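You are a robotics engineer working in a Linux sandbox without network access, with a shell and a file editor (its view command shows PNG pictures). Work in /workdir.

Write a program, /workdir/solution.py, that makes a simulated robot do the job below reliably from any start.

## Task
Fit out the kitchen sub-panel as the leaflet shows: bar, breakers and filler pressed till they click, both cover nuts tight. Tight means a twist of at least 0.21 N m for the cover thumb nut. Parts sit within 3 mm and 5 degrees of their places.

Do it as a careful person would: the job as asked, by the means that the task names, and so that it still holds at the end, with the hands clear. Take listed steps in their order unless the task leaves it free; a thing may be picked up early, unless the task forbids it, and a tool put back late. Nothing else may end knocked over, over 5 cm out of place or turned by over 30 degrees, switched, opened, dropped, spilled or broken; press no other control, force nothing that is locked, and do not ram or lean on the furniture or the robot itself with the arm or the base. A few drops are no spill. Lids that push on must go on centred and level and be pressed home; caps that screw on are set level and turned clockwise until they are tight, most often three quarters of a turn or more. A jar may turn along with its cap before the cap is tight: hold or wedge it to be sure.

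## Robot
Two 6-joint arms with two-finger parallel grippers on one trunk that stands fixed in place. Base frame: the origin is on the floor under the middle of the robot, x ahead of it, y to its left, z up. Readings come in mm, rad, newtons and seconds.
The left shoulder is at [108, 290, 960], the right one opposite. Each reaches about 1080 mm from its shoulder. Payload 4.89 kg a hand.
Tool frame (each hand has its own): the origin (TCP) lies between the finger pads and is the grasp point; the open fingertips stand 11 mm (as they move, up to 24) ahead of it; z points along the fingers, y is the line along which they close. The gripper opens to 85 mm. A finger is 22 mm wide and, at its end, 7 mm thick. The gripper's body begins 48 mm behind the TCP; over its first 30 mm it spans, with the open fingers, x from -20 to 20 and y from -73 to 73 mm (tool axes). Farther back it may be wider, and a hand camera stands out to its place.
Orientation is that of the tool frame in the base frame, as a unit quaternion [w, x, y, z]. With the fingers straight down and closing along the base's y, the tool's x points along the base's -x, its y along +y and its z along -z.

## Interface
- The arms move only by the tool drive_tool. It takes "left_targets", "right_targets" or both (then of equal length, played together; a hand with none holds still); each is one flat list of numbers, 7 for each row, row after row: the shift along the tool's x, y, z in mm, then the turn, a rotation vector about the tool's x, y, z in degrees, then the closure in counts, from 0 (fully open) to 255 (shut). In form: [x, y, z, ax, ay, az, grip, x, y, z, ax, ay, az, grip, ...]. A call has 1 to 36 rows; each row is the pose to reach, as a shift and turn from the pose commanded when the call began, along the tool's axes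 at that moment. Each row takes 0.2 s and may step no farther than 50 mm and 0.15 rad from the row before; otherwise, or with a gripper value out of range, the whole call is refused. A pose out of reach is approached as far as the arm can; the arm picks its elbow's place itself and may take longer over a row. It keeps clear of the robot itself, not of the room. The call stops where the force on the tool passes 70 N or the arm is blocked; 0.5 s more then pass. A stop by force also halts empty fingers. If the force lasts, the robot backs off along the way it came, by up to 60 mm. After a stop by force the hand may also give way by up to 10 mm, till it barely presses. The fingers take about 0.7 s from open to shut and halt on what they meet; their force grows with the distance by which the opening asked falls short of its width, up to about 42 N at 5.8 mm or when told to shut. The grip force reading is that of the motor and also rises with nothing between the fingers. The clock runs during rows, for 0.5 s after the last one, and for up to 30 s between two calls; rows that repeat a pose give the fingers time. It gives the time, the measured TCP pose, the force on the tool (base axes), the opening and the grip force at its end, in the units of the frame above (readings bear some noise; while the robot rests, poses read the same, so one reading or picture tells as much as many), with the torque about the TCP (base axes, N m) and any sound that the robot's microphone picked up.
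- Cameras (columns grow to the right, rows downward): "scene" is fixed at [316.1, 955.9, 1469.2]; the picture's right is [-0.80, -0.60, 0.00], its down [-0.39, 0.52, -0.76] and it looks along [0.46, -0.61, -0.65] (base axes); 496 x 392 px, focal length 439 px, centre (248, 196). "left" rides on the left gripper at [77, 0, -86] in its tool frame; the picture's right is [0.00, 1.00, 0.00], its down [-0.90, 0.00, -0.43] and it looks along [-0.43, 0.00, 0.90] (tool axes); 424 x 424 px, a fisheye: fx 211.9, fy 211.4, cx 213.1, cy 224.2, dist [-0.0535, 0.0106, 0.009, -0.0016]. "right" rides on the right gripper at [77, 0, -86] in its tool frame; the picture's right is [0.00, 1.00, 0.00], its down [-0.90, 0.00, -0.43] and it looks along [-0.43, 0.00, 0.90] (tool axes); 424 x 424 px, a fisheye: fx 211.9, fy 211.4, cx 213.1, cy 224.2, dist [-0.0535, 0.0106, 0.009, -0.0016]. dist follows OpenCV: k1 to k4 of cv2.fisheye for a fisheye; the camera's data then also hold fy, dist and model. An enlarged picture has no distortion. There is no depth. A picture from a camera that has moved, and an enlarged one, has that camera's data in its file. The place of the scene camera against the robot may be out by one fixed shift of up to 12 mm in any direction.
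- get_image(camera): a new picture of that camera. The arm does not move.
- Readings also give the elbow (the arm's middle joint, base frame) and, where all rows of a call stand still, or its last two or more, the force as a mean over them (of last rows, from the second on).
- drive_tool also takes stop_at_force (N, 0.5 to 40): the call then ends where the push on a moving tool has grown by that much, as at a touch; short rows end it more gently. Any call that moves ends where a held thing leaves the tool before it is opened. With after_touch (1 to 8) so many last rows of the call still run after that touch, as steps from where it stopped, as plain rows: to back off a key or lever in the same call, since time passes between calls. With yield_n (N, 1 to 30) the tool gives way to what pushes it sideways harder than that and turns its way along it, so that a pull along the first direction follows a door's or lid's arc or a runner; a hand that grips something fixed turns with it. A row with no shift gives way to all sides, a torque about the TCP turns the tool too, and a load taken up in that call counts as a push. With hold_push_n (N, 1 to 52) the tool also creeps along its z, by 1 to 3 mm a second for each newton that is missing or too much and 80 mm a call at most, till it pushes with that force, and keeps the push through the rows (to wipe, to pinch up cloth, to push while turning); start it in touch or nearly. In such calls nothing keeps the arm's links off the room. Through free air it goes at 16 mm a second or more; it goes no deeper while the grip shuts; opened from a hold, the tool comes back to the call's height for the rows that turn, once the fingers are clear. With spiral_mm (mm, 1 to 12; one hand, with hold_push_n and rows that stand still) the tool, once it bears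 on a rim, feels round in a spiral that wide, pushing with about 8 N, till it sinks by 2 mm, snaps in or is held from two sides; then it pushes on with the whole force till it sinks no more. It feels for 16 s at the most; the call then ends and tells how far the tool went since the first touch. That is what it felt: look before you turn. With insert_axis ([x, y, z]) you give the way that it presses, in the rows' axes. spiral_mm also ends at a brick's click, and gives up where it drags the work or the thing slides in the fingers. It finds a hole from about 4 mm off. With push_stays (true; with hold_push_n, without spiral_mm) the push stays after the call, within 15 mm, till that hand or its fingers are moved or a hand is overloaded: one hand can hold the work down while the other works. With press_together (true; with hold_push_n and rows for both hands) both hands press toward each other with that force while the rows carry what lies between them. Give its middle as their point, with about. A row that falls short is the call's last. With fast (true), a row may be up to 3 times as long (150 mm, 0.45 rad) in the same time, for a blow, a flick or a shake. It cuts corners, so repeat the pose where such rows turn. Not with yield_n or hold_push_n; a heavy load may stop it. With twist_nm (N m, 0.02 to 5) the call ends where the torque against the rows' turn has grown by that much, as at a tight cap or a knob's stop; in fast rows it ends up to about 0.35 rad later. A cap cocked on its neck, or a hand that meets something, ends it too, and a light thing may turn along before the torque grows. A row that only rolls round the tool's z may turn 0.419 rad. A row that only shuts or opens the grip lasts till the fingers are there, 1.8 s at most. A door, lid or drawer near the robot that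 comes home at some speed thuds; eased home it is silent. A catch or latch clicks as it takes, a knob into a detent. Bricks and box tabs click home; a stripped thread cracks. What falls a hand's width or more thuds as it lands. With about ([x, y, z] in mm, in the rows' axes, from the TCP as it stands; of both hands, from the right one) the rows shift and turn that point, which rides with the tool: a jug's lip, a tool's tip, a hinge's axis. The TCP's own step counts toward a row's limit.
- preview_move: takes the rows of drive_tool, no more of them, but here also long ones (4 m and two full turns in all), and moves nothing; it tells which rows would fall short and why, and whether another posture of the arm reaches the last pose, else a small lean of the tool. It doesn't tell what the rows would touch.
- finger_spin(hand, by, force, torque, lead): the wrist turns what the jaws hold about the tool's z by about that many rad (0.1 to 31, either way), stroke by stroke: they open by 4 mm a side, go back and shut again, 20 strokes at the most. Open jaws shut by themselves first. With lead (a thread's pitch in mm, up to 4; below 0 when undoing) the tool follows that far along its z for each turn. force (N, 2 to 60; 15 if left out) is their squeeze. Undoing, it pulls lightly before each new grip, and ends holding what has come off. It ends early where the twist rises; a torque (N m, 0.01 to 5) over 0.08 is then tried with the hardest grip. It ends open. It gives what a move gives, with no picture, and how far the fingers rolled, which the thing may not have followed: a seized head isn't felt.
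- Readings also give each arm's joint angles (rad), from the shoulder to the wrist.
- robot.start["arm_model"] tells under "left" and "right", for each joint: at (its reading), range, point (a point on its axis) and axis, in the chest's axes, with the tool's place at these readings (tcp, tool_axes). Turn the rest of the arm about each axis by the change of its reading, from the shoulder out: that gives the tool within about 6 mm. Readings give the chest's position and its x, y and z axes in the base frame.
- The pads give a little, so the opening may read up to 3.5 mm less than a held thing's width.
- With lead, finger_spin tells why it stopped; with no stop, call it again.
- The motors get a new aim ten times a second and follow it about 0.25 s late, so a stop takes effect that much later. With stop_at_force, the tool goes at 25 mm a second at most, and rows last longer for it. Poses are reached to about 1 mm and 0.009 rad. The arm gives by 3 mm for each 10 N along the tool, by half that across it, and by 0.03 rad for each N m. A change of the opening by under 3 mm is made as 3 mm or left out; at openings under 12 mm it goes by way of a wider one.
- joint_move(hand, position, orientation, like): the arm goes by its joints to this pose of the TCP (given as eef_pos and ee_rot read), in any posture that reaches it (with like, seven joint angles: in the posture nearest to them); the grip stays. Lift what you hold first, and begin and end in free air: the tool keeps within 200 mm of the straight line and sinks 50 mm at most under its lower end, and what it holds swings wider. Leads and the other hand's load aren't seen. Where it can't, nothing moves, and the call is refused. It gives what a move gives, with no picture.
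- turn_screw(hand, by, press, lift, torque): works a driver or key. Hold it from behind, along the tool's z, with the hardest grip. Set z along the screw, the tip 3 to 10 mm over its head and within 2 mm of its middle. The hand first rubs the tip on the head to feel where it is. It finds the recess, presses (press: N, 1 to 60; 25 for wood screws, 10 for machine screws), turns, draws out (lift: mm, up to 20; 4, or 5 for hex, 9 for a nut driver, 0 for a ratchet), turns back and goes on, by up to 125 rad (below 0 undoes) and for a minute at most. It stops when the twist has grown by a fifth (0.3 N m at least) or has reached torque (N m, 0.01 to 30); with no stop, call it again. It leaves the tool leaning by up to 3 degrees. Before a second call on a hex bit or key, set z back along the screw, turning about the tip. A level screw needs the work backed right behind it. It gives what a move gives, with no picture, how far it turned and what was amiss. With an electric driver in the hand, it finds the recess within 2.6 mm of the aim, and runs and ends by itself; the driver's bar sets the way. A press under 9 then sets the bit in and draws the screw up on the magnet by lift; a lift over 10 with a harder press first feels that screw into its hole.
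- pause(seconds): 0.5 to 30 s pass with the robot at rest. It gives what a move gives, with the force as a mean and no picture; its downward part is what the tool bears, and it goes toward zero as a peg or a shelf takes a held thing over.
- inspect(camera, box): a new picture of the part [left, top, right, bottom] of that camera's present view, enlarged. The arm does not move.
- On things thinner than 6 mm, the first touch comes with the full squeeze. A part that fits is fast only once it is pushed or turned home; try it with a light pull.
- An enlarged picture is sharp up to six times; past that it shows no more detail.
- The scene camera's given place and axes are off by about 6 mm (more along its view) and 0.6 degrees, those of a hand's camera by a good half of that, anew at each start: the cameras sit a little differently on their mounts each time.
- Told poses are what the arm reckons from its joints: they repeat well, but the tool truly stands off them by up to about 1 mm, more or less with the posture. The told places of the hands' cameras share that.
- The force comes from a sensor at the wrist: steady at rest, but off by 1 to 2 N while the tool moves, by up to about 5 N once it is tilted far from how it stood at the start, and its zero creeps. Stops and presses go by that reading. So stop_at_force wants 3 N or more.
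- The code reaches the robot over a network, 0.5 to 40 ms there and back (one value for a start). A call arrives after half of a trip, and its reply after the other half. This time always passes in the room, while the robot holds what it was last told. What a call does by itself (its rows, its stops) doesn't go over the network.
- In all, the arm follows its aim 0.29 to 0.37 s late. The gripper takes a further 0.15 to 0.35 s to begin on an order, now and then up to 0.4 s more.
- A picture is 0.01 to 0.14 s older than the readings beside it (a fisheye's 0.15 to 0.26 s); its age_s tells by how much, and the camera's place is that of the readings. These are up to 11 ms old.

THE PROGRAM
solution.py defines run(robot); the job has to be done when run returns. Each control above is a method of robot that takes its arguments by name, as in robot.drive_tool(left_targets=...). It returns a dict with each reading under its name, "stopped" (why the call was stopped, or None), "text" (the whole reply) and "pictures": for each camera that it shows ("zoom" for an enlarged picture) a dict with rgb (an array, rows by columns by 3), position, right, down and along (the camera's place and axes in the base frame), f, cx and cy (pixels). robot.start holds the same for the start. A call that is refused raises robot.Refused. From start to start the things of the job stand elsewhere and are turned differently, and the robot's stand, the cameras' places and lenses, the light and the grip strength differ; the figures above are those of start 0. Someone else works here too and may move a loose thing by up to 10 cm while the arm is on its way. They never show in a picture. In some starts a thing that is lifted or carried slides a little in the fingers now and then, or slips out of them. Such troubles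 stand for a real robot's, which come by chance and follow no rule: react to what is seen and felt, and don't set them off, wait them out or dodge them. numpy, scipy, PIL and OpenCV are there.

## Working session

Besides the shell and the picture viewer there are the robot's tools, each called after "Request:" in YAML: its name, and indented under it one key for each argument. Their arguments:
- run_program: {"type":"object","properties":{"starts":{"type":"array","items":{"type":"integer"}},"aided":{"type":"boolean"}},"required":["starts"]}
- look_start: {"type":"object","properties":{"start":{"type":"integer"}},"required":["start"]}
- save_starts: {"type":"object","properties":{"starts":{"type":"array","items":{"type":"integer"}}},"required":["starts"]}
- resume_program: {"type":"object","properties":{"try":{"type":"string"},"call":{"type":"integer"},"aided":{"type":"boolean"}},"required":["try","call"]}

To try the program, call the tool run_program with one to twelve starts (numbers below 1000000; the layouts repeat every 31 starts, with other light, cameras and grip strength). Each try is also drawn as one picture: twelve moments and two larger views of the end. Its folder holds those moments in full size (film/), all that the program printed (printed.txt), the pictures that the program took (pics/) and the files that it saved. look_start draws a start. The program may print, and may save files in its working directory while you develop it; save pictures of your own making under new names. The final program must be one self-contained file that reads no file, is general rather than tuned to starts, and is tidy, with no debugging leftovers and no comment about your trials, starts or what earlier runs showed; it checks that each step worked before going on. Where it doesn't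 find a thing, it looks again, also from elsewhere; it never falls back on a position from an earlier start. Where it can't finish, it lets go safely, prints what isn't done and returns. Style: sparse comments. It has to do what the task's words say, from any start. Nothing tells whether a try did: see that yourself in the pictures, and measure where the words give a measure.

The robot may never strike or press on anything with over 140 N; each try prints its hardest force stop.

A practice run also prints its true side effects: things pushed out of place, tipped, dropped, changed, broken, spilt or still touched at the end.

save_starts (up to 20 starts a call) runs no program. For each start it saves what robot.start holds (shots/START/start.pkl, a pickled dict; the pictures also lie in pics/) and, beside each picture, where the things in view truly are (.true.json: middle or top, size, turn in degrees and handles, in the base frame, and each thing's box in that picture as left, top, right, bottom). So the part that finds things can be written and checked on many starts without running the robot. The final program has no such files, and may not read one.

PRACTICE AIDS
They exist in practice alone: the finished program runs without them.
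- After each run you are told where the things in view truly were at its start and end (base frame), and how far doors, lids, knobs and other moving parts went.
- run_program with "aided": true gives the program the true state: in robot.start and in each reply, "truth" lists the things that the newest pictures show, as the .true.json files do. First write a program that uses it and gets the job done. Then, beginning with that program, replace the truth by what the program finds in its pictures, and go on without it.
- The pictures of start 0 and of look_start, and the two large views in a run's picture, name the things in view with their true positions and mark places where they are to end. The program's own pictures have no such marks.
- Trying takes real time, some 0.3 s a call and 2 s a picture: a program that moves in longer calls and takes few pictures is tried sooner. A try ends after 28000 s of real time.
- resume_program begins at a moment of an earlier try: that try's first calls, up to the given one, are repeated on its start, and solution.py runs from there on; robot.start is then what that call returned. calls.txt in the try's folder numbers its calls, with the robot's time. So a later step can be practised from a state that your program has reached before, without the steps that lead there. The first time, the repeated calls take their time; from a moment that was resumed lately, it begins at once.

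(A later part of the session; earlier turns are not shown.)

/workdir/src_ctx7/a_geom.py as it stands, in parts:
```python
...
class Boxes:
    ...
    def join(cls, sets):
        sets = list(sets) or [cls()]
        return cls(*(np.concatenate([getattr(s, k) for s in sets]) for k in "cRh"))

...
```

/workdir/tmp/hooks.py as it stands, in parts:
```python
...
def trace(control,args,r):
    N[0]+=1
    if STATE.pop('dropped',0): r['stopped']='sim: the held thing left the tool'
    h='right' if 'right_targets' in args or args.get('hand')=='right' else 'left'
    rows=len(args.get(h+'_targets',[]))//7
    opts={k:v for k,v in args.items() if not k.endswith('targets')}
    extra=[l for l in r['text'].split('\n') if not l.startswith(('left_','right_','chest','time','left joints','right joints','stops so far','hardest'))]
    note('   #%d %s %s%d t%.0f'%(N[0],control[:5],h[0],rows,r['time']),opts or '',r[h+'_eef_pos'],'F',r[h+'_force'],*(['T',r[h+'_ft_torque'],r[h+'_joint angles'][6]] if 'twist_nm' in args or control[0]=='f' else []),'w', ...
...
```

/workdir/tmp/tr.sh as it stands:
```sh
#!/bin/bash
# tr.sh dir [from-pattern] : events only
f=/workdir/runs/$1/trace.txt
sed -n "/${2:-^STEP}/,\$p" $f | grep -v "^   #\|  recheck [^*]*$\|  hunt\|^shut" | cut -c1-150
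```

Request:
run_program:
  starts: [86,87,88,89,90,91,92,93,94,95,96,97]

```text
start 86: the program ran to its end; ended at 1721 s after 583 calls; force stops 0; side effects: none; picture: runs/028_start86/film.png
truly, at the start (base frame, mm): sub-panel box middle [846.0, 358.0, 791.0], turned -91.0 degrees; sub-panel cover middle [802.0, 652.0, 780.0], turned -1.0 degrees; forty amp breaker middle [793.0, 4.0, 788.0], turned -91.0 degrees; ground fault breaker middle [690.0, 206.0, 766.0], turned -47.0 degrees; twenty amp breaker middle [635.0, 263.0, 766.0], turned 172.0 degrees; fifteen amp breaker middle [614.0, 65.0, 766.0], turned -178.0 degrees; ground fault breaker middle [794.0, 159.0, 788.0], turned -91.0 degrees; twenty amp breaker middle [689.0, 97.0, 788.0], turned -91.0 degrees; twenty amp breaker middle [685.0, 25.0, 766.0], turned -48.0 degrees; fifteen amp breaker middle [899.0, 143.0, 788.0], turned -91.0 degrees; neutral bar middle [657.0, 407.0, 760.0], turned -114.0 degrees; cover thumb nut middle [898.0, 68.0, 762.0], turned -91.0 degrees; filler plate middle [722.0, 518.0, 766.0], turned -167.0 degrees; cover thumb nut middle [898.0, 3.0, 762.0], turned -91.0 degrees; folded orange t-shirt middle [804.0, -231.0, 774.0], turned -89.0 degrees; folded orange t-shirt middle [813.0, -229.0, 754.0], turned -91.0 degrees
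truly, at the end (base frame, mm): sub-panel box middle [846.0, 358.0, 791.0], turned -91.0 degrees; sub-panel cover middle [846.0, 359.0, 826.0], turned -91.0 degrees; forty amp breaker middle [814.0, 460.0, 801.0], turned -90.0 degrees; ground fault breaker middle [813.0, 346.0, 801.0], turned -90.0 degrees; twenty amp breaker middle [812.0, 270.0, 801.0], turned -91.0 degrees; fifteen amp breaker middle [812.0, 244.0, 801.0], turned -90.0 degrees; ground fault breaker middle [814.0, 422.0, 801.0], turned -91.0 degrees; twenty amp breaker middle [813.0, 397.0, 801.0], turned -91.0 degrees; twenty amp breaker middle [812.0, 295.0, 801.0], turned -90.0 degrees; fifteen amp breaker middle [813.0, 371.0, 801.0], turned -91.0 degrees; neutral bar middle [904.0, 358.0, 786.0], turned 89.0 degrees; cover thumb nut middle [892.0, 490.0, 823.0], turned -116.0 degrees; filler plate middle [813.0, 321.0, 821.0], turned -91.0 degrees; cover thumb nut middle [889.0, 226.0, 823.0], turned -65.0 degrees; sub-panel leaflet middle [1052.0, 357.0, 887.0], turned -91.0 degrees; panel layout board middle [889.0, 358.0, 755.0], turned -91.0 degrees

start 87: the program ran to its end; ended at 1809 s after 629 calls; force stops 0; side effects: none; picture: runs/028_start87/film.png
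truly, at the start (base frame, mm): sub-panel box middle [845.0, 346.0, 791.0], turned -90.0 degrees; sub-panel cover middle [799.0, 639.0, 780.0], turned 0.0 degrees; forty amp breaker middle [795.0, -9.0, 788.0], turned -90.0 degrees; ground fault breaker middle [642.0, 182.0, 766.0], turned 161.0 degrees; twenty amp breaker middle [619.0, 54.0, 766.0], turned -177.0 degrees; fifteen amp breaker middle [795.0, 66.0, 788.0], turned -90.0 degrees; ground fault breaker middle [706.0, 225.0, 766.0], turned 126.0 degrees; twenty amp breaker middle [690.0, 83.0, 788.0], turned -90.0 degrees; twenty amp breaker middle [690.0, -32.0, 788.0], turned -90.0 degrees; fifteen amp breaker middle [900.0, 131.0, 788.0], turned -90.0 degrees; neutral bar middle [674.0, 305.0, 768.0], turned 14.0 degrees; cover thumb nut middle [999.0, 88.0, 762.0], turned -107.0 degrees; filler plate middle [719.0, 408.0, 766.0], turned -123.0 degrees; cover thumb nut middle [900.0, -9.0, 762.0], turned -90.0 degrees; folded orange t-shirt middle [804.0, -231.0, 774.0], turned -89.0 degrees; folded orange t-shirt middle [813.0, -228.0, 754.0], turned -91.0 degrees
truly, at the end (base frame, mm): sub-panel box middle [845.0, 346.0, 791.0], turned -90.0 degrees; sub-panel cover middle [846.0, 346.0, 826.0], turned -90.0 degrees; forty amp breaker middle [813.0, 447.0, 801.0], turned -90.0 degrees; ground fault breaker middle [813.0, 409.0, 801.0], turned -90.0 degrees; twenty amp breaker middle [812.0, 257.0, 801.0], turned -90.0 degrees; fifteen amp breaker middle [812.0, 359.0, 801.0], turned -90.0 degrees; ground fault breaker middle [812.0, 333.0, 801.0], turned -90.0 degrees; twenty amp breaker middle [812.0, 282.0, 801.0], turned -90.0 degrees; twenty amp breaker middle [813.0, 384.0, 801.0],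 turned -90.0 degrees; fifteen amp breaker middle [812.0, 232.0, 801.0], turned -90.0 degrees; neutral bar middle [903.0, 346.0, 786.0], turned 90.0 degrees; cover thumb nut middle [890.0, 214.0, 823.0], turned -177.0 degrees; filler plate middle [812.0, 308.0, 821.0], turned -90.0 degrees; cover thumb nut middle [891.0, 478.0, 823.0], turned -76.0 degrees; panel layout board middle [888.0, 346.0, 755.0], turned -90.0 degrees; sub-panel leaflet middle [1051.0, 346.0, 887.0], turned -90.0 degrees

start 88: the program ran to its end; ended at 1679 s after 595 calls; force stops 0; side effects: none; picture: runs/028_start88/film.png
truly, at the start (base frame, mm): sub-panel box middle [851.0, 363.0, 791.0], turned -90.0 degrees; sub-panel cover middle [803.0, 656.0, 780.0], turned 0.0 degrees; forty amp breaker middle [802.0, 8.0, 788.0], turned -90.0 degrees; ground fault breaker middle [696.0, 157.0, 788.0], turned -90.0 degrees; twenty amp breaker middle [697.0, 42.0, 788.0], turned -90.0 degrees; fifteen amp breaker middle [641.0, 91.0, 766.0], turned -86.0 degrees; ground fault breaker middle [801.0, 163.0, 788.0], turned -90.0 degrees; twenty amp breaker middle [671.0, 220.0, 766.0], turned 83.0 degrees; twenty amp breaker middle [697.0, -15.0, 788.0], turned -90.0 degrees; fifteen amp breaker middle [906.0, 148.0, 788.0], turned -90.0 degrees; neutral bar middle [667.0, 349.0, 767.0], turned -112.0 degrees; cover thumb nut middle [907.0, 73.0, 762.0], turned -90.0 degrees; filler plate middle [658.0, 513.0, 766.0], turned -118.0 degrees; cover thumb nut middle [732.0, 114.0, 762.0], turned -76.0 degrees
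truly, at the end (base frame, mm): sub-panel box middle [851.0, 363.0, 791.0], turned -90.0 degrees; sub-panel cover middle [852.0, 363.0, 826.0], turned -90.0 degrees; forty amp breaker middle [817.0, 464.0, 801.0], turned -90.0 degrees; ground fault breaker middle [817.0, 426.0, 801.0], turned -90.0 degrees; twenty amp breaker middle [818.0, 299.0, 801.0], turned -90.0 degrees; fifteen amp breaker middle [818.0, 248.0, 801.0], turned -90.0 degrees; ground fault breaker middle [818.0, 350.0, 801.0], turned -90.0 degrees; twenty amp breaker middle [818.0, 274.0, 801.0], turned -90.0 degrees; twenty amp breaker middle [817.0, 401.0, 801.0], turned -90.0 degrees; fifteen amp breaker middle [818.0, 375.0, 801.0], turned -90.0 degrees; neutral bar middle [909.0, 363.0, 786.0], turned 90.0 degrees; cover thumb nut middle [896.0, 231.0, 823.0], turned -108.0 degrees; filler plate middle [819.0, 324.0, 821.0], turned -90.0 degrees; cover thumb nut middle [895.0, 495.0, 823.0], turned -118.0 degrees; panel layout board middle [893.0, 363.0, 755.0], turned -90.0 degrees; sub-panel leaflet middle [1056.0, 363.0, 887.0], turned -90.0 degrees
371 s: a part slipped out of the left hand
429 s: a part slipped out of the left hand
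899 s: a part slipped out of the left hand

start 89: the program ran to its end; ended at 1755 s after 618 calls; force stops 0; side effects: none; picture: runs/028_start89/film.png
truly, at the start (base frame, mm): sub-panel box middle [907.0, 352.0, 791.0], turned -90.0 degrees; sub-panel cover middle [859.0, 645.0, 780.0], turned 0.0 degrees; forty amp breaker middle [858.0, -3.0, 788.0], turned -90.0 degrees; ground fault breaker middle [713.0, 196.0, 766.0], turned 42.0 degrees; twenty amp breaker middle [737.0, 34.0, 766.0], turned 109.0 degrees; fifteen amp breaker middle [858.0, 72.0, 788.0], turned -90.0 degrees; ground fault breaker middle [857.0, 152.0, 788.0], turned -90.0 degrees; twenty amp breaker middle [752.0, 89.0, 788.0], turned -90.0 degrees; twenty amp breaker middle [701.0, -28.0, 766.0], turned -179.0 degrees; fifteen amp breaker middle [962.0, 137.0, 788.0], turned -90.0 degrees; neutral bar middle [734.0, 355.0, 768.0], turned 139.0 degrees; cover thumb nut middle [963.0, 62.0, 762.0], turned -90.0 degrees; filler plate middle [701.0, 505.0, 766.0], turned -106.0 degrees; cover thumb nut middle [963.0, -3.0, 762.0], turned -90.0 degrees
truly, at the end (base frame, mm): sub-panel box middle [908.0, 352.0, 791.0], turned -90.0 degrees; sub-panel cover middle [909.0, 352.0, 826.0], turned -90.0 degrees; forty amp breaker middle [874.0, 453.0, 801.0], turned -90.0 degrees; ground fault breaker middle [875.0, 339.0, 801.0], turned -90.0 degrees; twenty amp breaker middle [875.0, 288.0, 801.0], turned -90.0 degrees; fifteen amp breaker middle [875.0, 364.0, 801.0], turned -89.0 degrees; ground fault breaker middle [874.0, 415.0, 801.0], turned -89.0 degrees; twenty amp breaker middle [875.0, 390.0, 801.0], turned -90.0 degrees; twenty amp breaker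 middle [875.0, 263.0, 801.0], turned -90.0 degrees; fifteen amp breaker middle [875.0, 237.0, 801.0], turned -90.0 degrees; neutral bar middle [966.0, 352.0, 786.0], turned 90.0 degrees; cover thumb nut middle [952.0, 484.0, 823.0], turned -86.0 degrees; filler plate middle [876.0, 313.0, 821.0], turned -90.0 degrees; cover thumb nut middle [953.0, 220.0, 823.0], turned 21.0 degrees; panel layout board middle [950.0, 352.0, 755.0], turned -90.0 degrees; sub-panel leaflet middle [1113.0, 353.0, 887.0], turned -90.0 degrees
1043 s: the fingers did not close on the part

start 90: the program ran to its end; ended at 1605 s after 552 calls; force stops 0; side effects: none; picture: runs/028_start90/film.png
truly, at the start (base frame, mm): sub-panel box middle [857.0, 369.0, 791.0], turned -92.0 degrees; sub-panel cover middle [822.0, 663.0, 780.0], turned -2.0 degrees; forty amp breaker middle [793.0, 16.0, 788.0], turned -92.0 degrees; ground fault breaker middle [632.0, 177.0, 766.0], turned 128.0 degrees; twenty amp breaker middle [690.0, 55.0, 788.0], turned -92.0 degrees; fifteen amp breaker middle [796.0, 91.0, 788.0], turned -92.0 degrees; ground fault breaker middle [800.0, 171.0, 788.0], turned -92.0 degrees; twenty amp breaker middle [650.0, 106.0, 766.0], turned 94.0 degrees; twenty amp breaker middle [688.0, -2.0, 788.0], turned -92.0 degrees; fifteen amp breaker middle [904.0, 152.0, 788.0], turned -92.0 degrees; neutral bar middle [663.0, 328.0, 765.0], turned -51.0 degrees; cover thumb nut middle [901.0, 77.0, 762.0], turned -92.0 degrees; filler plate middle [727.0, 430.0, 766.0], turned -157.0 degrees; cover thumb nut middle [898.0, 12.0, 762.0], turned -92.0 degrees; folded orange t-shirt middle [804.0, -231.0, 774.0], turned -89.0 degrees; folded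 orange t-shirt middle [813.0, -229.0, 754.0], turned -91.0 degrees
truly, at the end (base frame, mm): sub-panel box middle [858.0, 369.0, 791.0], turned -92.0 degrees; sub-panel cover middle [858.0, 369.0, 826.0], turned -92.0 degrees; forty amp breaker middle [829.0, 471.0, 801.0], turned -92.0 degrees; ground fault breaker middle [824.0, 357.0, 801.0], turned -92.0 degrees; twenty amp breaker middle [826.0, 408.0, 801.0], turned -93.0 degrees; fifteen amp breaker middle [825.0, 383.0, 801.0], turned -92.0 degrees; ground fault breaker middle [827.0, 433.0, 801.0], turned -92.0 degrees; twenty amp breaker middle [821.0, 281.0, 801.0], turned -92.0 degrees; twenty amp breaker middle [822.0, 307.0, 801.0], turned -92.0 degrees; fifteen amp breaker middle [820.0, 256.0, 801.0], turned -92.0 degrees; neutral bar middle [916.0, 366.0, 786.0], turned 88.0 degrees; cover thumb nut middle [908.0, 499.0, 823.0], turned -89.0 degrees; filler plate middle [824.0, 332.0, 821.0], turned -92.0 degrees; cover thumb nut middle [897.0, 235.0, 823.0], turned -128.0 degrees; panel layout board middle [900.0, 367.0, 755.0], turned -92.0 degrees; sub-panel leaflet middle [1063.0, 361.0, 887.0], turned -92.0 degrees

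start 91: the program ran to its end; ended at 1603 s after 548 calls; force stops 0; side effects: none; picture: runs/028_start91/film.png
truly, at the start (base frame, mm): sub-panel box middle [851.0, 373.0, 791.0], turned -91.0 degrees; sub-panel cover middle [809.0, 666.0, 780.0], turned -1.0 degrees; forty amp breaker middle [796.0, 18.0, 788.0], turned -91.0 degrees; ground fault breaker middle [693.0, 170.0, 788.0], turned -91.0 degrees; twenty amp breaker middle [691.0, 55.0, 788.0], turned -91.0 degrees; fifteen amp breaker middle [797.0, 93.0, 788.0], turned -91.0 degrees; ground fault breaker middle [798.0, 173.0, 788.0], turned -91.0 degrees; twenty amp breaker middle [692.0, 113.0, 788.0], turned -91.0 degrees; twenty amp breaker middle [691.0, -2.0, 788.0], turned -91.0 degrees; fifteen amp breaker middle [903.0, 157.0, 788.0], turned -91.0 degrees; neutral bar middle [651.0, 378.0, 763.0], turned 66.0 degrees; cover thumb nut middle [902.0, 82.0, 762.0], turned -91.0 degrees; filler plate middle [692.0, 489.0, 766.0], turned -104.0 degrees; cover thumb nut middle [696.0, 217.0, 762.0], turned -44.0 degrees; folded orange t-shirt middle [804.0, -231.0, 774.0], turned -89.0 degrees; folded orange t-shirt middle [813.0, -228.0, 754.0], turned -91.0 degrees
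truly, at the end (base frame, mm): sub-panel box middle [852.0, 372.0, 791.0], turned -91.0 degrees; sub-panel cover middle [853.0, 372.0, 826.0], turned -91.0 degrees; forty amp breaker middle [820.0, 475.0, 801.0], turned -91.0 degrees; ground fault breaker middle [819.0, 360.0, 801.0], turned -91.0 degrees; twenty amp breaker middle [819.0, 411.0, 801.0], turned -91.0 degrees; fifteen amp breaker middle [819.0, 386.0, 801.0], turned -91.0 degrees; ground fault breaker middle [820.0, 436.0, 801.0], turned -91.0 degrees; twenty amp breaker middle [817.0, 284.0, 801.0], turned -91.0 degrees; twenty amp breaker middle [818.0, 309.0, 801.0], turned -91.0 degrees; fifteen amp breaker middle [817.0, 259.0, 801.0], turned -91.0 degrees; neutral bar middle [910.0, 371.0, 786.0], turned -91.0 degrees; cover thumb nut middle [899.0, 504.0, 823.0], turned -83.0 degrees; filler plate middle [819.0, 334.0, 821.0], turned -91.0 degrees; cover thumb nut middle [895.0, 240.0, 823.0], turned -82.0 degrees; panel layout board middle [894.0, 372.0, 755.0], turned -91.0 degrees; sub-panel leaflet middle [1058.0, 369.0, 887.0], turned -91.0 degrees
199 s: the fingers met something on their way

start 92: the program ran to its end; ended at 1836 s after 633 calls; force stops 0; side effects: none; picture: runs/028_start92/film.png
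truly, at the start (base frame, mm): sub-panel box middle [854.0, 358.0, 791.0], turned -90.0 degrees; sub-panel cover middle [807.0, 651.0, 780.0], turned 0.0 degrees; forty amp breaker middle [804.0, 3.0, 788.0], turned -90.0 degrees; ground fault breaker middle [629.0, 122.0, 767.0], turned -180.0 degrees; twenty amp breaker middle [699.0, 38.0, 788.0], turned -90.0 degrees; fifteen amp breaker middle [691.0, 208.0, 766.0], turned -85.0 degrees; ground fault breaker middle [804.0, 158.0, 788.0], turned -90.0 degrees; twenty amp breaker middle [699.0, 95.0, 788.0], turned -90.0 degrees; twenty amp breaker middle [700.0, -20.0, 788.0], turned -90.0 degrees; fifteen amp breaker middle [909.0, 143.0, 788.0], turned -90.0 degrees; neutral bar middle [677.0, 346.0, 768.0], turned -60.0 degrees; cover thumb nut middle [909.0, 68.0, 762.0], turned -90.0 degrees; filler plate middle [679.0, 481.0, 766.0], turned -162.0 degrees; cover thumb nut middle [909.0, 3.0, 762.0], turned -90.0 degrees; panel layout board middle [897.0, 358.0, 755.0], turned -90.0 degrees
truly, at the end (base frame, mm): sub-panel box middle [855.0, 358.0, 791.0], turned -90.0 degrees; sub-panel cover middle [855.0, 357.0, 826.0], turned -90.0 degrees; forty amp breaker middle [822.0, 459.0, 801.0], turned -90.0 degrees; ground fault breaker middle [822.0, 345.0, 801.0], turned -90.0 degrees; twenty amp breaker middle [822.0, 269.0, 801.0], turned -91.0 degrees; fifteen amp breaker middle [822.0, 243.0, 801.0], turned -90.0 degrees; ground fault breaker middle [822.0, 421.0, 801.0], turned -90.0 degrees; twenty amp breaker middle [822.0, 396.0, 801.0], turned -90.0 degrees; twenty amp breaker middle [822.0, 294.0, 801.0], turned -90.0 degrees; fifteen amp breaker middle [822.0, 370.0, 801.0], turned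 -90.0 degrees; neutral bar middle [913.0, 358.0, 786.0], turned 90.0 degrees; cover thumb nut middle [900.0, 490.0, 823.0], turned 17.0 degrees; filler plate middle [823.0, 319.0, 821.0], turned -90.0 degrees; cover thumb nut middle [900.0, 226.0, 823.0], turned -71.0 degrees; panel layout board middle [897.0, 358.0, 755.0], turned -90.0 degrees; sub-panel leaflet middle [1060.0, 358.0, 887.0], turned -90.0 degrees
325 s: a part slipped out of the left hand
752 s: a part slipped out of the left hand

start 93: the program ran to its end; ended at 2028 s after 730 calls; force stops 0; side effects: none; picture: runs/028_start93/film.png
truly, at the start (base frame, mm): sub-panel box middle [857.0, 359.0, 791.0], turned -90.0 degrees; sub-panel cover middle [812.0, 653.0, 780.0], turned 0.0 degrees; forty amp breaker middle [804.0, 5.0, 788.0], turned -90.0 degrees; ground fault breaker middle [713.0, 171.0, 766.0], turned 26.0 degrees; twenty amp breaker middle [661.0, 272.0, 788.0], turned 0.0 degrees; fifteen amp breaker middle [805.0, 80.0, 788.0], turned -90.0 degrees; ground fault breaker middle [805.0, 160.0, 788.0], turned -90.0 degrees; twenty amp breaker middle [629.0, 178.0, 766.0], turned 180.0 degrees; twenty amp breaker middle [699.0, -17.0, 788.0], turned -90.0 degrees; fifteen amp breaker middle [713.0, 44.0, 766.0], turned 46.0 degrees; neutral bar middle [684.0, 448.0, 760.0], turned -5.0 degrees; cover thumb nut middle [1009.0, 110.0, 762.0], turned 177.0 degrees; filler plate middle [693.0, 521.0, 769.0], turned -90.0 degrees; cover thumb nut middle [909.0, 4.0, 762.0], turned -90.0 degrees; folded orange t-shirt middle [804.0, -231.0, 774.0], turned -89.0 degrees; folded orange t-shirt middle [813.0, -229.0, 754.0], turned -91.0 degrees
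truly, at the end (base frame, mm): sub-panel box middle [858.0, 359.0, 791.0], turned -90.0 degrees; sub-panel cover middle [859.0, 360.0, 826.0], turned -90.0 degrees; forty amp breaker middle [825.0, 461.0, 801.0], turned -90.0 degrees; ground fault breaker middle [825.0, 347.0, 801.0], turned -90.0 degrees; twenty amp breaker middle [824.0, 296.0, 800.0], turned -90.0 degrees; fifteen amp breaker middle [825.0, 372.0, 801.0], turned -90.0 degrees; ground fault breaker middle [825.0, 423.0, 801.0], turned -90.0 degrees; twenty amp breaker middle [824.0, 271.0, 801.0], turned -90.0 degrees; twenty amp breaker middle [825.0, 398.0, 801.0], turned -90.0 degrees; fifteen amp breaker middle [824.0, 245.0, 801.0], turned -90.0 degrees; neutral bar middle [916.0, 359.0, 786.0], turned -90.0 degrees; cover thumb nut middle [902.0, 227.0, 823.0], turned 101.0 degrees; filler plate middle [825.0, 322.0, 821.0], turned -91.0 degrees; cover thumb nut middle [904.0, 491.0, 823.0], turned -76.0 degrees; panel layout board middle [900.0, 359.0, 755.0], turned -90.0 degrees; sub-panel leaflet middle [1063.0, 358.0, 887.0], turned -90.0 degrees
833 s: the GF did not go into its seat

start 94: the program ran to its end; ended at 1680 s after 568 calls; force stops 0; side effects: none; picture: runs/028_start94/film.png
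truly, at the start (base frame, mm): sub-panel box middle [844.0, 349.0, 791.0], turned -90.0 degrees; sub-panel cover middle [800.0, 642.0, 780.0], turned 0.0 degrees; forty amp breaker middle [791.0, -6.0, 788.0], turned -90.0 degrees; ground fault breaker middle [640.0, 200.0, 766.0], turned 173.0 degrees; twenty amp breaker middle [687.0, 30.0, 788.0], turned -90.0 degrees; fifteen amp breaker middle [792.0, 69.0, 788.0], turned -90.0 degrees; ground fault breaker middle [793.0, 149.0, 788.0], turned -90.0 degrees; twenty amp breaker middle [670.0, 83.0, 766.0], turned 83.0 degrees; twenty amp breaker middle [686.0, -27.0, 788.0], turned -90.0 degrees; fifteen amp breaker middle [898.0, 133.0, 788.0], turned -90.0 degrees; neutral bar middle [655.0, 367.0, 765.0], turned -59.0 degrees; cover thumb nut middle [690.0, 204.0, 762.0], turned 14.0 degrees; filler plate middle [658.0, 483.0, 766.0], turned -119.0 degrees; cover thumb nut middle [995.0, -9.0, 762.0], turned 62.0 degrees; folded orange t-shirt middle [804.0, -231.0, 774.0], turned -89.0 degrees; folded orange t-shirt middle [813.0, -229.0, 754.0], turned -91.0 degrees
truly, at the end (base frame, mm): sub-panel box middle [844.0, 349.0, 791.0], turned -90.0 degrees; sub-panel cover middle [846.0, 349.0, 826.0], turned -90.0 degrees; forty amp breaker middle [812.0, 451.0, 801.0], turned -90.0 degrees; ground fault breaker middle [811.0, 337.0, 801.0], turned -91.0 degrees; twenty amp breaker middle [812.0, 387.0, 801.0], turned -90.0 degrees; fifteen amp breaker middle [812.0, 362.0, 801.0], turned -90.0 degrees; ground fault breaker middle [812.0, 413.0, 801.0], turned -90.0 degrees; twenty amp breaker middle [811.0, 260.0, 801.0], turned -90.0 degrees; twenty amp breaker middle [811.0, 286.0, 801.0], turned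 -91.0 degrees; fifteen amp breaker middle [811.0, 235.0, 801.0], turned -90.0 degrees; neutral bar middle [902.0, 349.0, 786.0], turned 90.0 degrees; cover thumb nut middle [890.0, 481.0, 823.0], turned 3.0 degrees; filler plate middle [812.0, 311.0, 821.0], turned -90.0 degrees; cover thumb nut middle [889.0, 217.0, 823.0], turned 54.0 degrees; sub-panel leaflet middle [1050.0, 347.0, 887.0], turned -90.0 degrees; panel layout board middle [887.0, 348.0, 755.0], turned -90.0 degrees
311 s: the fingers met something on their way

start 95: the program ran to its end; ended at 1751 s after 605 calls; force stops 0; side effects: none; picture: runs/028_start95/film.png
truly, at the start (base frame, mm): sub-panel box middle [846.0, 346.0, 791.0], turned -90.0 degrees; sub-panel cover middle [799.0, 639.0, 780.0], turned 0.0 degrees; forty amp breaker middle [795.0, -9.0, 788.0], turned -90.0 degrees; ground fault breaker middle [691.0, 141.0, 788.0], turned -90.0 degrees; twenty amp breaker middle [691.0, 26.0, 788.0], turned -90.0 degrees; fifteen amp breaker middle [796.0, 66.0, 788.0], turned -90.0 degrees; ground fault breaker middle [796.0, 146.0, 788.0], turned -90.0 degrees; twenty amp breaker middle [691.0, 83.0, 788.0], turned -90.0 degrees; twenty amp breaker middle [661.0, 193.0, 766.0], turned 67.0 degrees; fifteen amp breaker middle [901.0, 131.0, 788.0], turned -90.0 degrees; neutral bar middle [652.0, 315.0, 765.0], turned -123.0 degrees; cover thumb nut middle [994.0, 39.0, 762.0], turned 180.0 degrees; filler plate middle [670.0, 453.0, 766.0], turned -173.0 degrees; cover thumb nut middle [900.0, -9.0, 762.0], turned -90.0 degrees; folded orange t-shirt middle [804.0, -231.0, 774.0], turned -89.0 degrees; folded orange t-shirt middle [813.0, -229.0,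 754.0], turned -91.0 degrees
truly, at the end (base frame, mm): sub-panel box middle [846.0, 346.0, 791.0], turned -90.0 degrees; sub-panel cover middle [847.0, 345.0, 826.0], turned -90.0 degrees; forty amp breaker middle [813.0, 447.0, 801.0], turned -90.0 degrees; ground fault breaker middle [813.0, 409.0, 801.0], turned -90.0 degrees; twenty amp breaker middle [813.0, 384.0, 801.0], turned -90.0 degrees; fifteen amp breaker middle [813.0, 358.0, 801.0], turned -90.0 degrees; ground fault breaker middle [813.0, 333.0, 801.0], turned -90.0 degrees; twenty amp breaker middle [813.0, 282.0, 801.0], turned -90.0 degrees; twenty amp breaker middle [813.0, 257.0, 801.0], turned -90.0 degrees; fifteen amp breaker middle [813.0, 231.0, 801.0], turned -90.0 degrees; neutral bar middle [904.0, 345.0, 786.0], turned 90.0 degrees; cover thumb nut middle [891.0, 213.0, 823.0], turned 154.0 degrees; filler plate middle [814.0, 307.0, 821.0], turned -90.0 degrees; cover thumb nut middle [891.0, 477.0, 823.0], turned -67.0 degrees; sub-panel leaflet middle [1052.0, 346.0, 887.0], turned -90.0 degrees; panel layout board middle [888.0, 346.0, 755.0], turned -90.0 degrees
988 s: a part slipped out of the left hand

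start 96: the program ran to its end; ended at 1594 s after 534 calls; force stops 1, the hardest at 70 N; side effects: none; picture: runs/028_start96/film.png
truly, at the start (base frame, mm): sub-panel box middle [846.0, 346.0, 791.0], turned -90.0 degrees; sub-panel cover middle [799.0, 639.0, 780.0], turned 0.0 degrees; forty amp breaker middle [795.0, -9.0, 788.0], turned -90.0 degrees; ground fault breaker middle [667.0, 167.0, 766.0], turned -87.0 degrees; twenty amp breaker middle [691.0, 26.0, 788.0], turned -90.0 degrees; fifteen amp breaker middle [635.0, 265.0, 767.0], turned 180.0 degrees; ground fault breaker middle [796.0, 146.0, 788.0], turned -90.0 degrees; twenty amp breaker middle [691.0, 83.0, 788.0], turned -90.0 degrees; twenty amp breaker middle [690.0, -32.0, 788.0], turned -90.0 degrees; fifteen amp breaker middle [901.0, 131.0, 788.0], turned -90.0 degrees; neutral bar middle [691.0, 407.0, 765.0], turned -120.0 degrees; cover thumb nut middle [901.0, 56.0, 762.0], turned -90.0 degrees; filler plate middle [681.0, 506.0, 769.0], turned -90.0 degrees; cover thumb nut middle [999.0, 84.0, 762.0], turned 87.0 degrees; folded orange t-shirt middle [804.0, -231.0, 774.0], turned -89.0 degrees; folded orange t-shirt middle [813.0, -229.0, 754.0], turned -91.0 degrees
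truly, at the end (base frame, mm): sub-panel box middle [846.0, 346.0, 791.0], turned -90.0 degrees; sub-panel cover middle [847.0, 345.0, 826.0], turned -90.0 degrees; forty amp breaker middle [813.0, 447.0, 801.0], turned -90.0 degrees; ground fault breaker middle [813.0, 333.0, 801.0], turned -90.0 degrees; twenty amp breaker middle [813.0, 257.0, 801.0], turned -90.0 degrees; fifteen amp breaker middle [813.0, 231.0, 801.0], turned -90.0 degrees; ground fault breaker middle [813.0, 409.0, 801.0], turned -90.0 degrees; twenty amp breaker middle [813.0, 282.0, 801.0], turned -90.0 degrees; twenty amp breaker middle [813.0, 384.0, 801.0], turned -90.0 degrees; fifteen amp breaker middle [813.0, 358.0, 801.0], turned -90.0 degrees; neutral bar middle [904.0, 346.0, 786.0], turned -90.0 degrees; cover thumb nut middle [891.0, 478.0, 823.0], turned -94.0 degrees; filler plate middle [814.0, 307.0, 821.0], turned 90.0 degrees; cover thumb nut middle [891.0, 214.0, 823.0], turned 5.0 degrees; sub-panel leaflet middle [1052.0, 346.0, 887.0], turned -90.0 degrees; panel layout board middle [888.0, 346.0, 755.0], turned -90.0 degrees

start 97: the program ran to its end; ended at 1759 s after 595 calls; force stops 0; side effects: none; picture: runs/028_start97/film.png
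truly, at the start (base frame, mm): sub-panel box middle [854.0, 367.0, 791.0], turned -89.0 degrees; sub-panel cover middle [804.0, 660.0, 780.0], turned 1.0 degrees; forty amp breaker middle [808.0, 12.0, 788.0], turned -89.0 degrees; ground fault breaker middle [653.0, 196.0, 766.0], turned 105.0 degrees; twenty amp breaker middle [702.0, 46.0, 788.0], turned -89.0 degrees; fifteen amp breaker middle [807.0, 87.0, 788.0], turned -89.0 degrees; ground fault breaker middle [806.0, 167.0, 788.0], turned -89.0 degrees; twenty amp breaker middle [727.0, 122.0, 766.0], turned 22.0 degrees; twenty amp breaker middle [657.0, 5.0, 766.0], turned -175.0 degrees; fifteen amp breaker middle [911.0, 153.0, 788.0], turned -89.0 degrees; neutral bar middle [691.0, 327.0, 768.0], turned -40.0 degrees; cover thumb nut middle [1010.0, 32.0, 762.0], turned 8.0 degrees; filler plate middle [682.0, 494.0, 766.0], turned 131.0 degrees; cover thumb nut middle [661.0, 149.0, 762.0], turned -36.0 degrees
truly, at the end (base frame, mm): sub-panel box middle [855.0, 367.0, 791.0], turned -90.0 degrees; sub-panel cover middle [856.0, 367.0, 826.0], turned -90.0 degrees; forty amp breaker middle [821.0, 468.0, 801.0], turned -90.0 degrees; ground fault breaker middle [822.0, 354.0, 801.0], turned -90.0 degrees; twenty amp breaker middle [821.0, 405.0, 801.0], turned -90.0 degrees; fifteen amp breaker middle [821.0, 379.0, 801.0], turned -89.0 degrees; ground fault breaker middle [821.0, 430.0, 801.0], turned -90.0 degrees; twenty amp breaker middle [822.0, 303.0, 801.0], turned -89.0 degrees; twenty amp breaker middle [822.0, 278.0, 801.0], turned -89.0 degrees; fifteen amp breaker middle [823.0, 252.0, 801.0], turned -90.0 degrees; neutral bar middle [913.0, 368.0, 786.0], turned 90.0 degrees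; cover thumb nut middle [901.0, 235.0, 823.0], turned -24.0 degrees; filler plate middle [823.0, 328.0, 821.0], turned -90.0 degrees; cover thumb nut middle [898.0, 499.0, 823.0], turned -51.0 degrees; panel layout board middle [897.0, 368.0, 755.0], turned -89.0 degrees; sub-panel leaflet middle [1060.0, 369.0, 887.0], turned -89.0 degrees
```

```bash
cd /workdir; grep -n -B12 -A8 "passed its limit" runs/028_start96/trace.txt | cut -c1-220; echo; tmp/tr.sh 028_start93 | sed -n '/STEP GF breaker in slot 6/,/STEP 20/p' | grep -v "  watch"
```

```text
343-   #317 drive l16 t785  [821.8, 256.3, 919.7] F [0.4, 0.8, 0.7] w 84.90 0.10  
344-   #319 drive l22 t790  [826.7, 304.7, 909.2] F [-0.1, -0.6, 0.1] w 84.90 0.10  
345-seated 20 0.79 [-0.11  0.57 -0.37] [0.46 0.1  0.09]
346-STEP 15 breaker in slot 10
347-   #321 drive l26 t798  [748.8, 264.4, 861.0] F [-1.2, -0.7, 0.1] w 84.90 0.00  
348-   #323 drive l11 t801  [630.7, 264.8, 913.5] F [0.9, 0.9, 0.4] w 84.90 0.00  
349-  recheck 15 0.87 0.26 0.21 *
350-MOVE 15 [-210.61  -80.26   12.2 ] tilt 90.00 w 74.00 85 slope 45.00  [-100.  -325.    34.5] 0.00
351-   #325 drive l17 t806  [640.4, 264.7, 855.0] F [-1.1, -0.8, 0.0] w 84.90 0.20  
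352-  hover 0.87 1.13 0.52
353-   #327 drive l1 t806  [640.4, 264.7, 855.0] F [-1.1, -0.7, -0.1] w 84.90 0.00  
354-   #328 drive l22 t811 {'stop_at_force': 6} [640.0, 264.9, 775.4] F [-2.3, -1.1, 2.0] w 84.90 0.10  
355:   #329 drive l1 t813  [639.6, 264.9, 775.6] F [-0.9, -0.6, -0.1] w 74.10 59.60 STOP stopped in row 1 (left hand): the force on the tool passed its limit at 70 N (the readings are from after the stop); the commanded 
356-shut 74.10 74.00
357-  sight 15 0.71 [1.58 0.01 0.62]
358-   #331 drive l4 t815  [639.6, 264.8, 781.1] F [-1.1, -0.8, -1.2] w 74.10 58.80  
359-   #332 drive l10 t817  [639.7, 264.7, 855.6] F [-1.1, -0.9, -1.5] w 74.10 59.00  
360-   #333 drive l25 t823  [738.6, 24.3, 883.1] F [1.9, 1.6, 0.2] w 74.10 59.10  
361-  watch 0.73
362-SLIDE 15 0.88 [-0.77 -0.02  1.75] 0.00 down [0.71 0.   0.71]
363-   #335 drive l24 t828 {'stop_at_force': 4} [737.8, 25.7, 795.0] F [1.9, 1.7, -0.3] w 74.10 59.10  

STEP GF breaker in slot 6
  recheck GF 0.88 0.50 0.14 *
MOVE GF [-142.57 -189.33   12.2 ] tilt 90.00 w 74.00 85 slope 45.00  [ -50.  -250.    34.5] 0.00
  hover 0.92 0.82 0.12
  sight GF 0.89 [-0.83 -0.02 -0.58]
  recheck GF 0.92 1.33 0.23 *
MOVE GF [ -48.87 -250.27   34.5 ] tilt 0.00 w 44 58 slope 0.00 
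  hover 0.92 0.31 0.09
  sight GF 0.88 [ 0.76 -0.04 -0.39]
  box [0.13 0.14 0.  ] -0.02 0.96
landed [-0.08  0.34  5.41] [-0.09 -0.16  0.2 ] for [-0. -0. -0.]
landed [-0.37  0.33  5.31] [-0.01  0.08  0.04] for [ 0.3 -0.3 -0. ]
landed [ 0.23 -0.66 10.51] [-0.09 -0.    0.04] for [ 0.3 -0.6 -0. ]
landed [-0.17  0.34  5.41] [-0.1   0.32  0.04] for [ 0.6  0.3 -0. ]
landed [0.13 0.72 5.5 ] [ 0.39  0.33 -0.12] for [ 0.9 -0.  -0. ]
landed [-0.27  0.14  5.4 ] [-0.1   0.32  0.2 ] for [ 0.9 -0.  -0. ]
landed [-0.27  0.03  5.1 ] [0.07 0.16 0.04] for [ 0.9 -0.  -0. ]
landed [0.13 0.34 6.  ] [-0.01  0.24 -0.12] for [ 0.9 -0.  -0. ]
landed [-0.37  0.33  5.1 ] [-0.02  0.4   0.04] for [ 0.9 -0.3 -0. ]
landed [-0.47  0.13  5.  ] [ 0.07  0.32 -0.12] for [ 0.9 -0.3 -0. ]
landed [0.02 0.14 5.8 ] [-0.01  0.08  0.2 ] for [ 0.9 -0.3 -0. ]
landed [0.22 0.43 5.91] [ 0.15  0.08 -0.12] for [ 0.9 -0.3 -0. ]
landed [0.62 0.34 6.71] [ 0.07  0.16 -0.12] for [ 1.2 -0.  -0. ]
landed [-0.57 -1.07 10.6 ] [ 0.07 -0.   -0.28] for [-0.6 -0.9 -0. ]
landed [0.62 0.14 6.31] [ 0.07 -0.   -0.12] for [ 0.9 -0.6 -0. ]
landed [ 1.42 -0.84 10.31] [-0.17 -0.24  0.12] for [ 0.9 -0.9 -0. ]
TROUBLE the GF did not go into its seat
  box [-0.09  0.16 -0.  ] -0.04 0.82
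  recheck GF 0.73 0.73 0.21 *
MOVE GF [ -49.41 -250.3    34.5 ] tilt 0.00 w 44 58 slope 0.00 
  hover 0.91 0.49 0.19
  sight GF 0.85 [-0.24 -0.03 -0.73]
  box [ 0.07 -0.32  0.  ] 0.01 0.93
landed [-0.75  0.27  0.8 ] [-0.16  0.24  0.07] for [-0. -0. -0.]
seated GF 0.80 [-0.69  0.24  0.11] [-0.18  0.45  0.43]
STEP 20 breaker in slot 8
```

```bash
cd /workdir; for s in 89 91 94; do echo == $s; grep -n -B12 -A14 "^TROUBLE" runs/028_start$s/trace.txt | grep -v "recheck [^*]*$" | cut -c1-170; done
```

```text
== 89
457-   #428 drive l11 t1019  [759.9, 565.9, 885.3] F [-0.2, 0.1, -1.2] w 85.20 0.00  
458-   #430 drive l18 t1024  [698.3, 505.5, 911.2] F [-0.6, 0.8, -0.4] w 85.20 0.00  
459-  recheck filler 0.88 0.33 0.56 *
460-MOVE filler [-204.47  153.56   12.1 ] tilt 90.00 w 16.00 30 slope 45.00  [-100. -325.   15.] 0.00
461-   #432 drive l32 t1031  [678.3, 511.6, 860.9] F [-1.4, 0.4, 0.4] w 85.20 0.00  
462-  hover 0.88 0.46 0.16
463-   #434 drive l1 t1032  [678.3, 511.6, 860.9] F [-1.2, 0.5, 0.2] w 29.60 0.00  
464-   #435 drive l22 t1038 {'stop_at_force': 6} [678.6, 511.1, 781.5] F [-1.2, 0.4, 0.1] w 29.60 0.10  
465-   #436 drive l1 t1039  [678.8, 511.1, 780.6] F [-1.5, 0.6, 0.6] w 0.00 38.80  
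466-shut 0.00 16.00
467-   #437 drive l1 t1040  [678.8, 511.1, 780.6] F [-1.4, 0.6, 0.5] w 30.00 0.00  
468-   #438 drive l9 t1043  [678.4, 510.8, 861.1] F [-1.3, 0.4, -0.4] w 30.00 0.00  
469:TROUBLE the fingers did not close on the part
470-   #439 drive l8 t1045  [678.2, 510.5, 924.1] F [-0.9, 0.5, -0.5] w 30.00 0.10  
471-   #440 drive l17 t1049  [917.0, 532.1, 916.3] F [-0.5, 0.4, -0.6] w 30.00 0.10  
472-   #442 drive l21 t1054  [955.2, 489.2, 931.6] F [-1.1, 0.5, -0.3] w 30.00 0.00  
473-   #444 drive l16 t1058  [935.4, 305.7, 896.4] F [-0.6, 0.1, -0.7] w 30.00 0.10  
474-   #446 drive l14 t1062  [922.4, 234.2, 926.8] F [-0.5, 0.9, -0.6] w 30.00 0.00  
475-  box [ 0.22 -0.03 -0.  ] -0.01 0.79
476-   #448 drive l1 t1065  [922.3, 234.2, 926.8] F [-0.6, 0.9, -0.6] w 85.20 0.10  
477-   #449 drive l16 t1069  [698.7, 504.3, 911.8] F [-1.0, 0.2, -0.3] w 85.20 0.20  
478-   #451 drive l18 t1073  [759.6, 565.5, 884.4] F [-0.1, -0.1, -1.0] w 85.20 0.00  
479-  recheck filler 0.00 2.51 5.59 *
480-   #453 drive l17 t1079  [712.4, 594.2, 985.8] F [-1.0, 0.0, -0.7] w 85.20 0.00  
481-   #455 drive l17 t1083  [799.4, 444.3, 973.8] F [-0.2, 0.4, -1.1] w 85.20 0.10  
482-   #457 drive l17 t1087  [712.2, 415.6, 985.7] F [-0.5, 0.4, -0.3] w 85.20 0.00  
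483-  hunt [751. 454. 773.] filler 0.84 -0.37
== 91
73-shut 19.90 20.00
74-  sight bar 0.71 [ 0.16 -0.02  1.18]
75-   #68 drive l4 t178  [623.1, 343.0, 789.7] F [1.3, -0.4, -2.2] w 19.90 50.50  
76-   #69 drive l11 t181  [622.2, 343.1, 873.8] F [1.3, -0.2, -2.3] w 19.90 50.50  
77-   #70 drive l16 t185  [708.7, 137.9, 935.1] F [-0.5, -1.1, -0.7] w 19.90 51.10  
78-  watch 0.74
79-   #72 drive r23 t191  [644.7, 82.5, 956.5] F [1.0, 0.2, -2.5] w 85.20 0.00  
80-   #73 drive r1 t193  [644.7, 82.4, 956.6] F [0.8, 0.2, -2.4] w 33.60 0.00  
81-   #74 drive r18 t196 {'stop_at_force': 6} [678.5, 112.1, 930.8] F [0.5, -0.2, -1.9] w 33.60 0.00 STOP stopped in row 13 (right hand): the force on the tool changed by
82-shut 33.60 12
83-   #75 drive r1 t197  [678.5, 112.1, 930.9] F [1.1, 0.1, -1.8] w 33.60 0.10  
84-   #76 drive r7 t199  [644.4, 82.2, 956.0] F [1.2, -0.2, -2.7] w 33.60 0.00  
85:TROUBLE the fingers met something on their way
86-   #77 drive l4 t200  [710.0, 138.9, 940.6] F [0.5, -1.2, -0.8] w 19.90 50.50  
87-   #78 drive l31 t208  [696.2, 255.6, 913.8] F [2.3, -0.1, -3.6] w 19.90 50.70  
88-  watch 0.80
89-   #80 drive l24 t214 {'stop_at_force': 4} [696.3, 255.9, 824.4] F [2.0, 0.2, -3.6] w 19.90 50.90  
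90-   #81 drive l8 t216 {'stop_at_force': 3} [696.1, 255.5, 823.3] F [2.2, -0.2, -3.2] w 19.90 50.90 STOP stopped in row 6 (left hand): force got 
91-   #82 drive l1 t217  [696.1, 255.5, 823.2] F [2.1, 0.3, -3.9] w 32.90 0.20  
92-   #83 drive l11 t220  [696.2, 255.6, 912.7] F [2.6, -0.2, -3.1] w 32.90 0.00  
93-   #84 drive r23 t226  [478.2, -479.6, 1099.9] F [0.0, -0.6, -1.4] w 33.60 0.10  
94-   #85 drive l31 t233  [933.4, 456.5, 917.1] F [0.1, 1.5, 0.6] w 32.90 0.10  
95-   #87 drive l23 t238  [881.6, 590.3, 896.3] F [1.0, -2.0, -0.7] w 32.90 0.10  
96-   #89 drive l10 t241  [877.6, 325.7, 895.7] F [0.2, -0.1, -0.9] w 32.90 0.00  
97-   #91 drive l19 t246  [921.7, 220.6, 925.7] F [0.0, 1.2, 0.4] w 32.90 0.20  
98-  box [-0.29 -0.04  0.  ] -0.01 0.83
99-   #93 drive l1 t247  [921.7, 220.6, 925.8] F [0.0, 1.2, 0.3] w 84.70 0.20  
== 94
117-STEP 40 breaker in slot 1
118-   #110 drive l20 t294  [835.3, 83.0, 894.3] F [-0.4, 0.1, 0.6] w 84.80 0.10  
119-   #112 drive l18 t298  [797.2, -39.1, 929.1] F [0.5, 0.2, 0.2] w 84.80 0.00  
120-  recheck 40 0.88 1.22 0.11 *
121-MOVE 40 [ -50.5  -355.16   34.5 ] tilt 0.00 w 44 58 slope 0.00 
122-   #114 drive l16 t303  [791.3, -4.9, 901.3] F [-0.1, -0.1, 0.7] w 84.80 0.10  
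123-  hover 0.93 0.37 0.25
124-   #116 drive l1 t304  [791.3, -4.9, 901.3] F [0.3, -0.3, 0.5] w 58.00 0.10  
125-   #117 drive l22 t308 {'stop_at_force': 6} [791.5, -5.2, 832.6] F [-0.6, 1.4, 2.4] w 58.00 0.30 STOP stopped in row 17 (left hand): force got 
126-shut 58.00 44
127-   #118 drive l1 t309  [791.5, -5.2, 832.7] F [-0.2, 1.2, 2.4] w 58.00 0.00  
128-   #119 drive l8 t311  [791.0, -5.4, 900.7] F [0.2, 0.0, 0.2] w 58.00 0.10  
129:TROUBLE the fingers met something on their way
130-   #120 drive l5 t313  [790.7, -5.3, 922.3] F [-0.4, 0.0, 0.6] w 58.00 0.00  
131-   #121 drive l16 t317  [902.9, 451.5, 924.7] F [0.4, -0.1, 0.8] w 58.00 0.10  
132-   #123 drive l28 t323  [875.0, 511.4, 925.2] F [-0.5, -0.8, 0.5] w 58.00 0.10  
133-   #125 drive l16 t328  [906.0, 316.3, 880.7] F [-0.4, -0.1, 1.1] w 58.00 0.00  
134-   #127 drive l15 t331  [914.2, 197.8, 925.8] F [0.8, 0.6, 0.1] w 58.00 0.10  
135-  box [0.37 0.05 0.  ] -0.16 0.81
136-   #129 drive l1 t333  [914.2, 197.9, 925.8] F [0.8, 0.6, 0.3] w 84.80 0.00  
137-   #130 drive l16 t337  [835.9, 83.2, 893.9] F [-0.1, -0.2, 0.2] w 84.80 0.10  
138-   #132 drive l18 t341  [796.8, -40.0, 928.6] F [0.4, 0.1, 0.5] w 84.80 0.00  
139-  recheck 40 0.00 4.78 6.19 *
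140-   #134 drive l22 t348  [749.3, -62.8, 992.2] F [1.0, 0.1, 0.2] w 84.80 0.10  
141-   #136 drive l24 t354  [763.0, 49.2, 995.1] F [-0.2, 0.0, 1.4] w 84.80 0.10  
142-   #138 drive l22 t359  [838.0, 90.8, 976.5] F [-0.5, 0.0, 1.0] w 84.80 0.00  
```

```bash
cd /workdir; grep -l "passed its limit" runs/02[3-8]_*/trace.txt; cat > tmp/t23.py <<'E'
import glob,re,numpy as np,collections
num=lambda l:[float(x) for x in re.findall(r'-?\d+\.?\d*',l)]
H=collections.defaultdict(list)
for f in sorted(glob.glob('/workdir/runs/02[3-8]_*/trace.txt')):
    L=open(f).read().split('\n'); step=None; seq=[]
    for i,l in enumerate(L):
        if l.startswith('STEP'): step=l.split()[2]
        if l.startswith('landed'):
            v=num(l); F=num(L[i-1].split(' F ')[1])[:3]
            seq.append((v[:3],v[-3:] if 'for' in l else None,F))
        if l.startswith(('seated','TROUBLE')) and seq:
            H[step].append((f.split('/')[3],l[:6],seq)); seq=[]
for k,v in H.items():
    print(k,len(v),sorted(collections.Counter(len(s[2]) for s in v).items()))
for name,end,seq in H['breaker']+H['bar']+H['plate']:
    if 1<len(seq)<9: print(name,end,' | '.join('%.1f %.1f z%.1f F%.1f %.1f %.1f'%(*a,*F) for a,b,F in seq))
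E
python3 tmp/t23.py
```

```text
runs/027_start82/trace.txt
runs/028_start96/trace.txtTraceback (most recent call last):
  File "/workdir/tmp/t23.py", line 7, in <module>
    if l.startswith('STEP'): step=l.split()[2]
                                  ~~~~~~~~~^^^
IndexError: list index out of range
```

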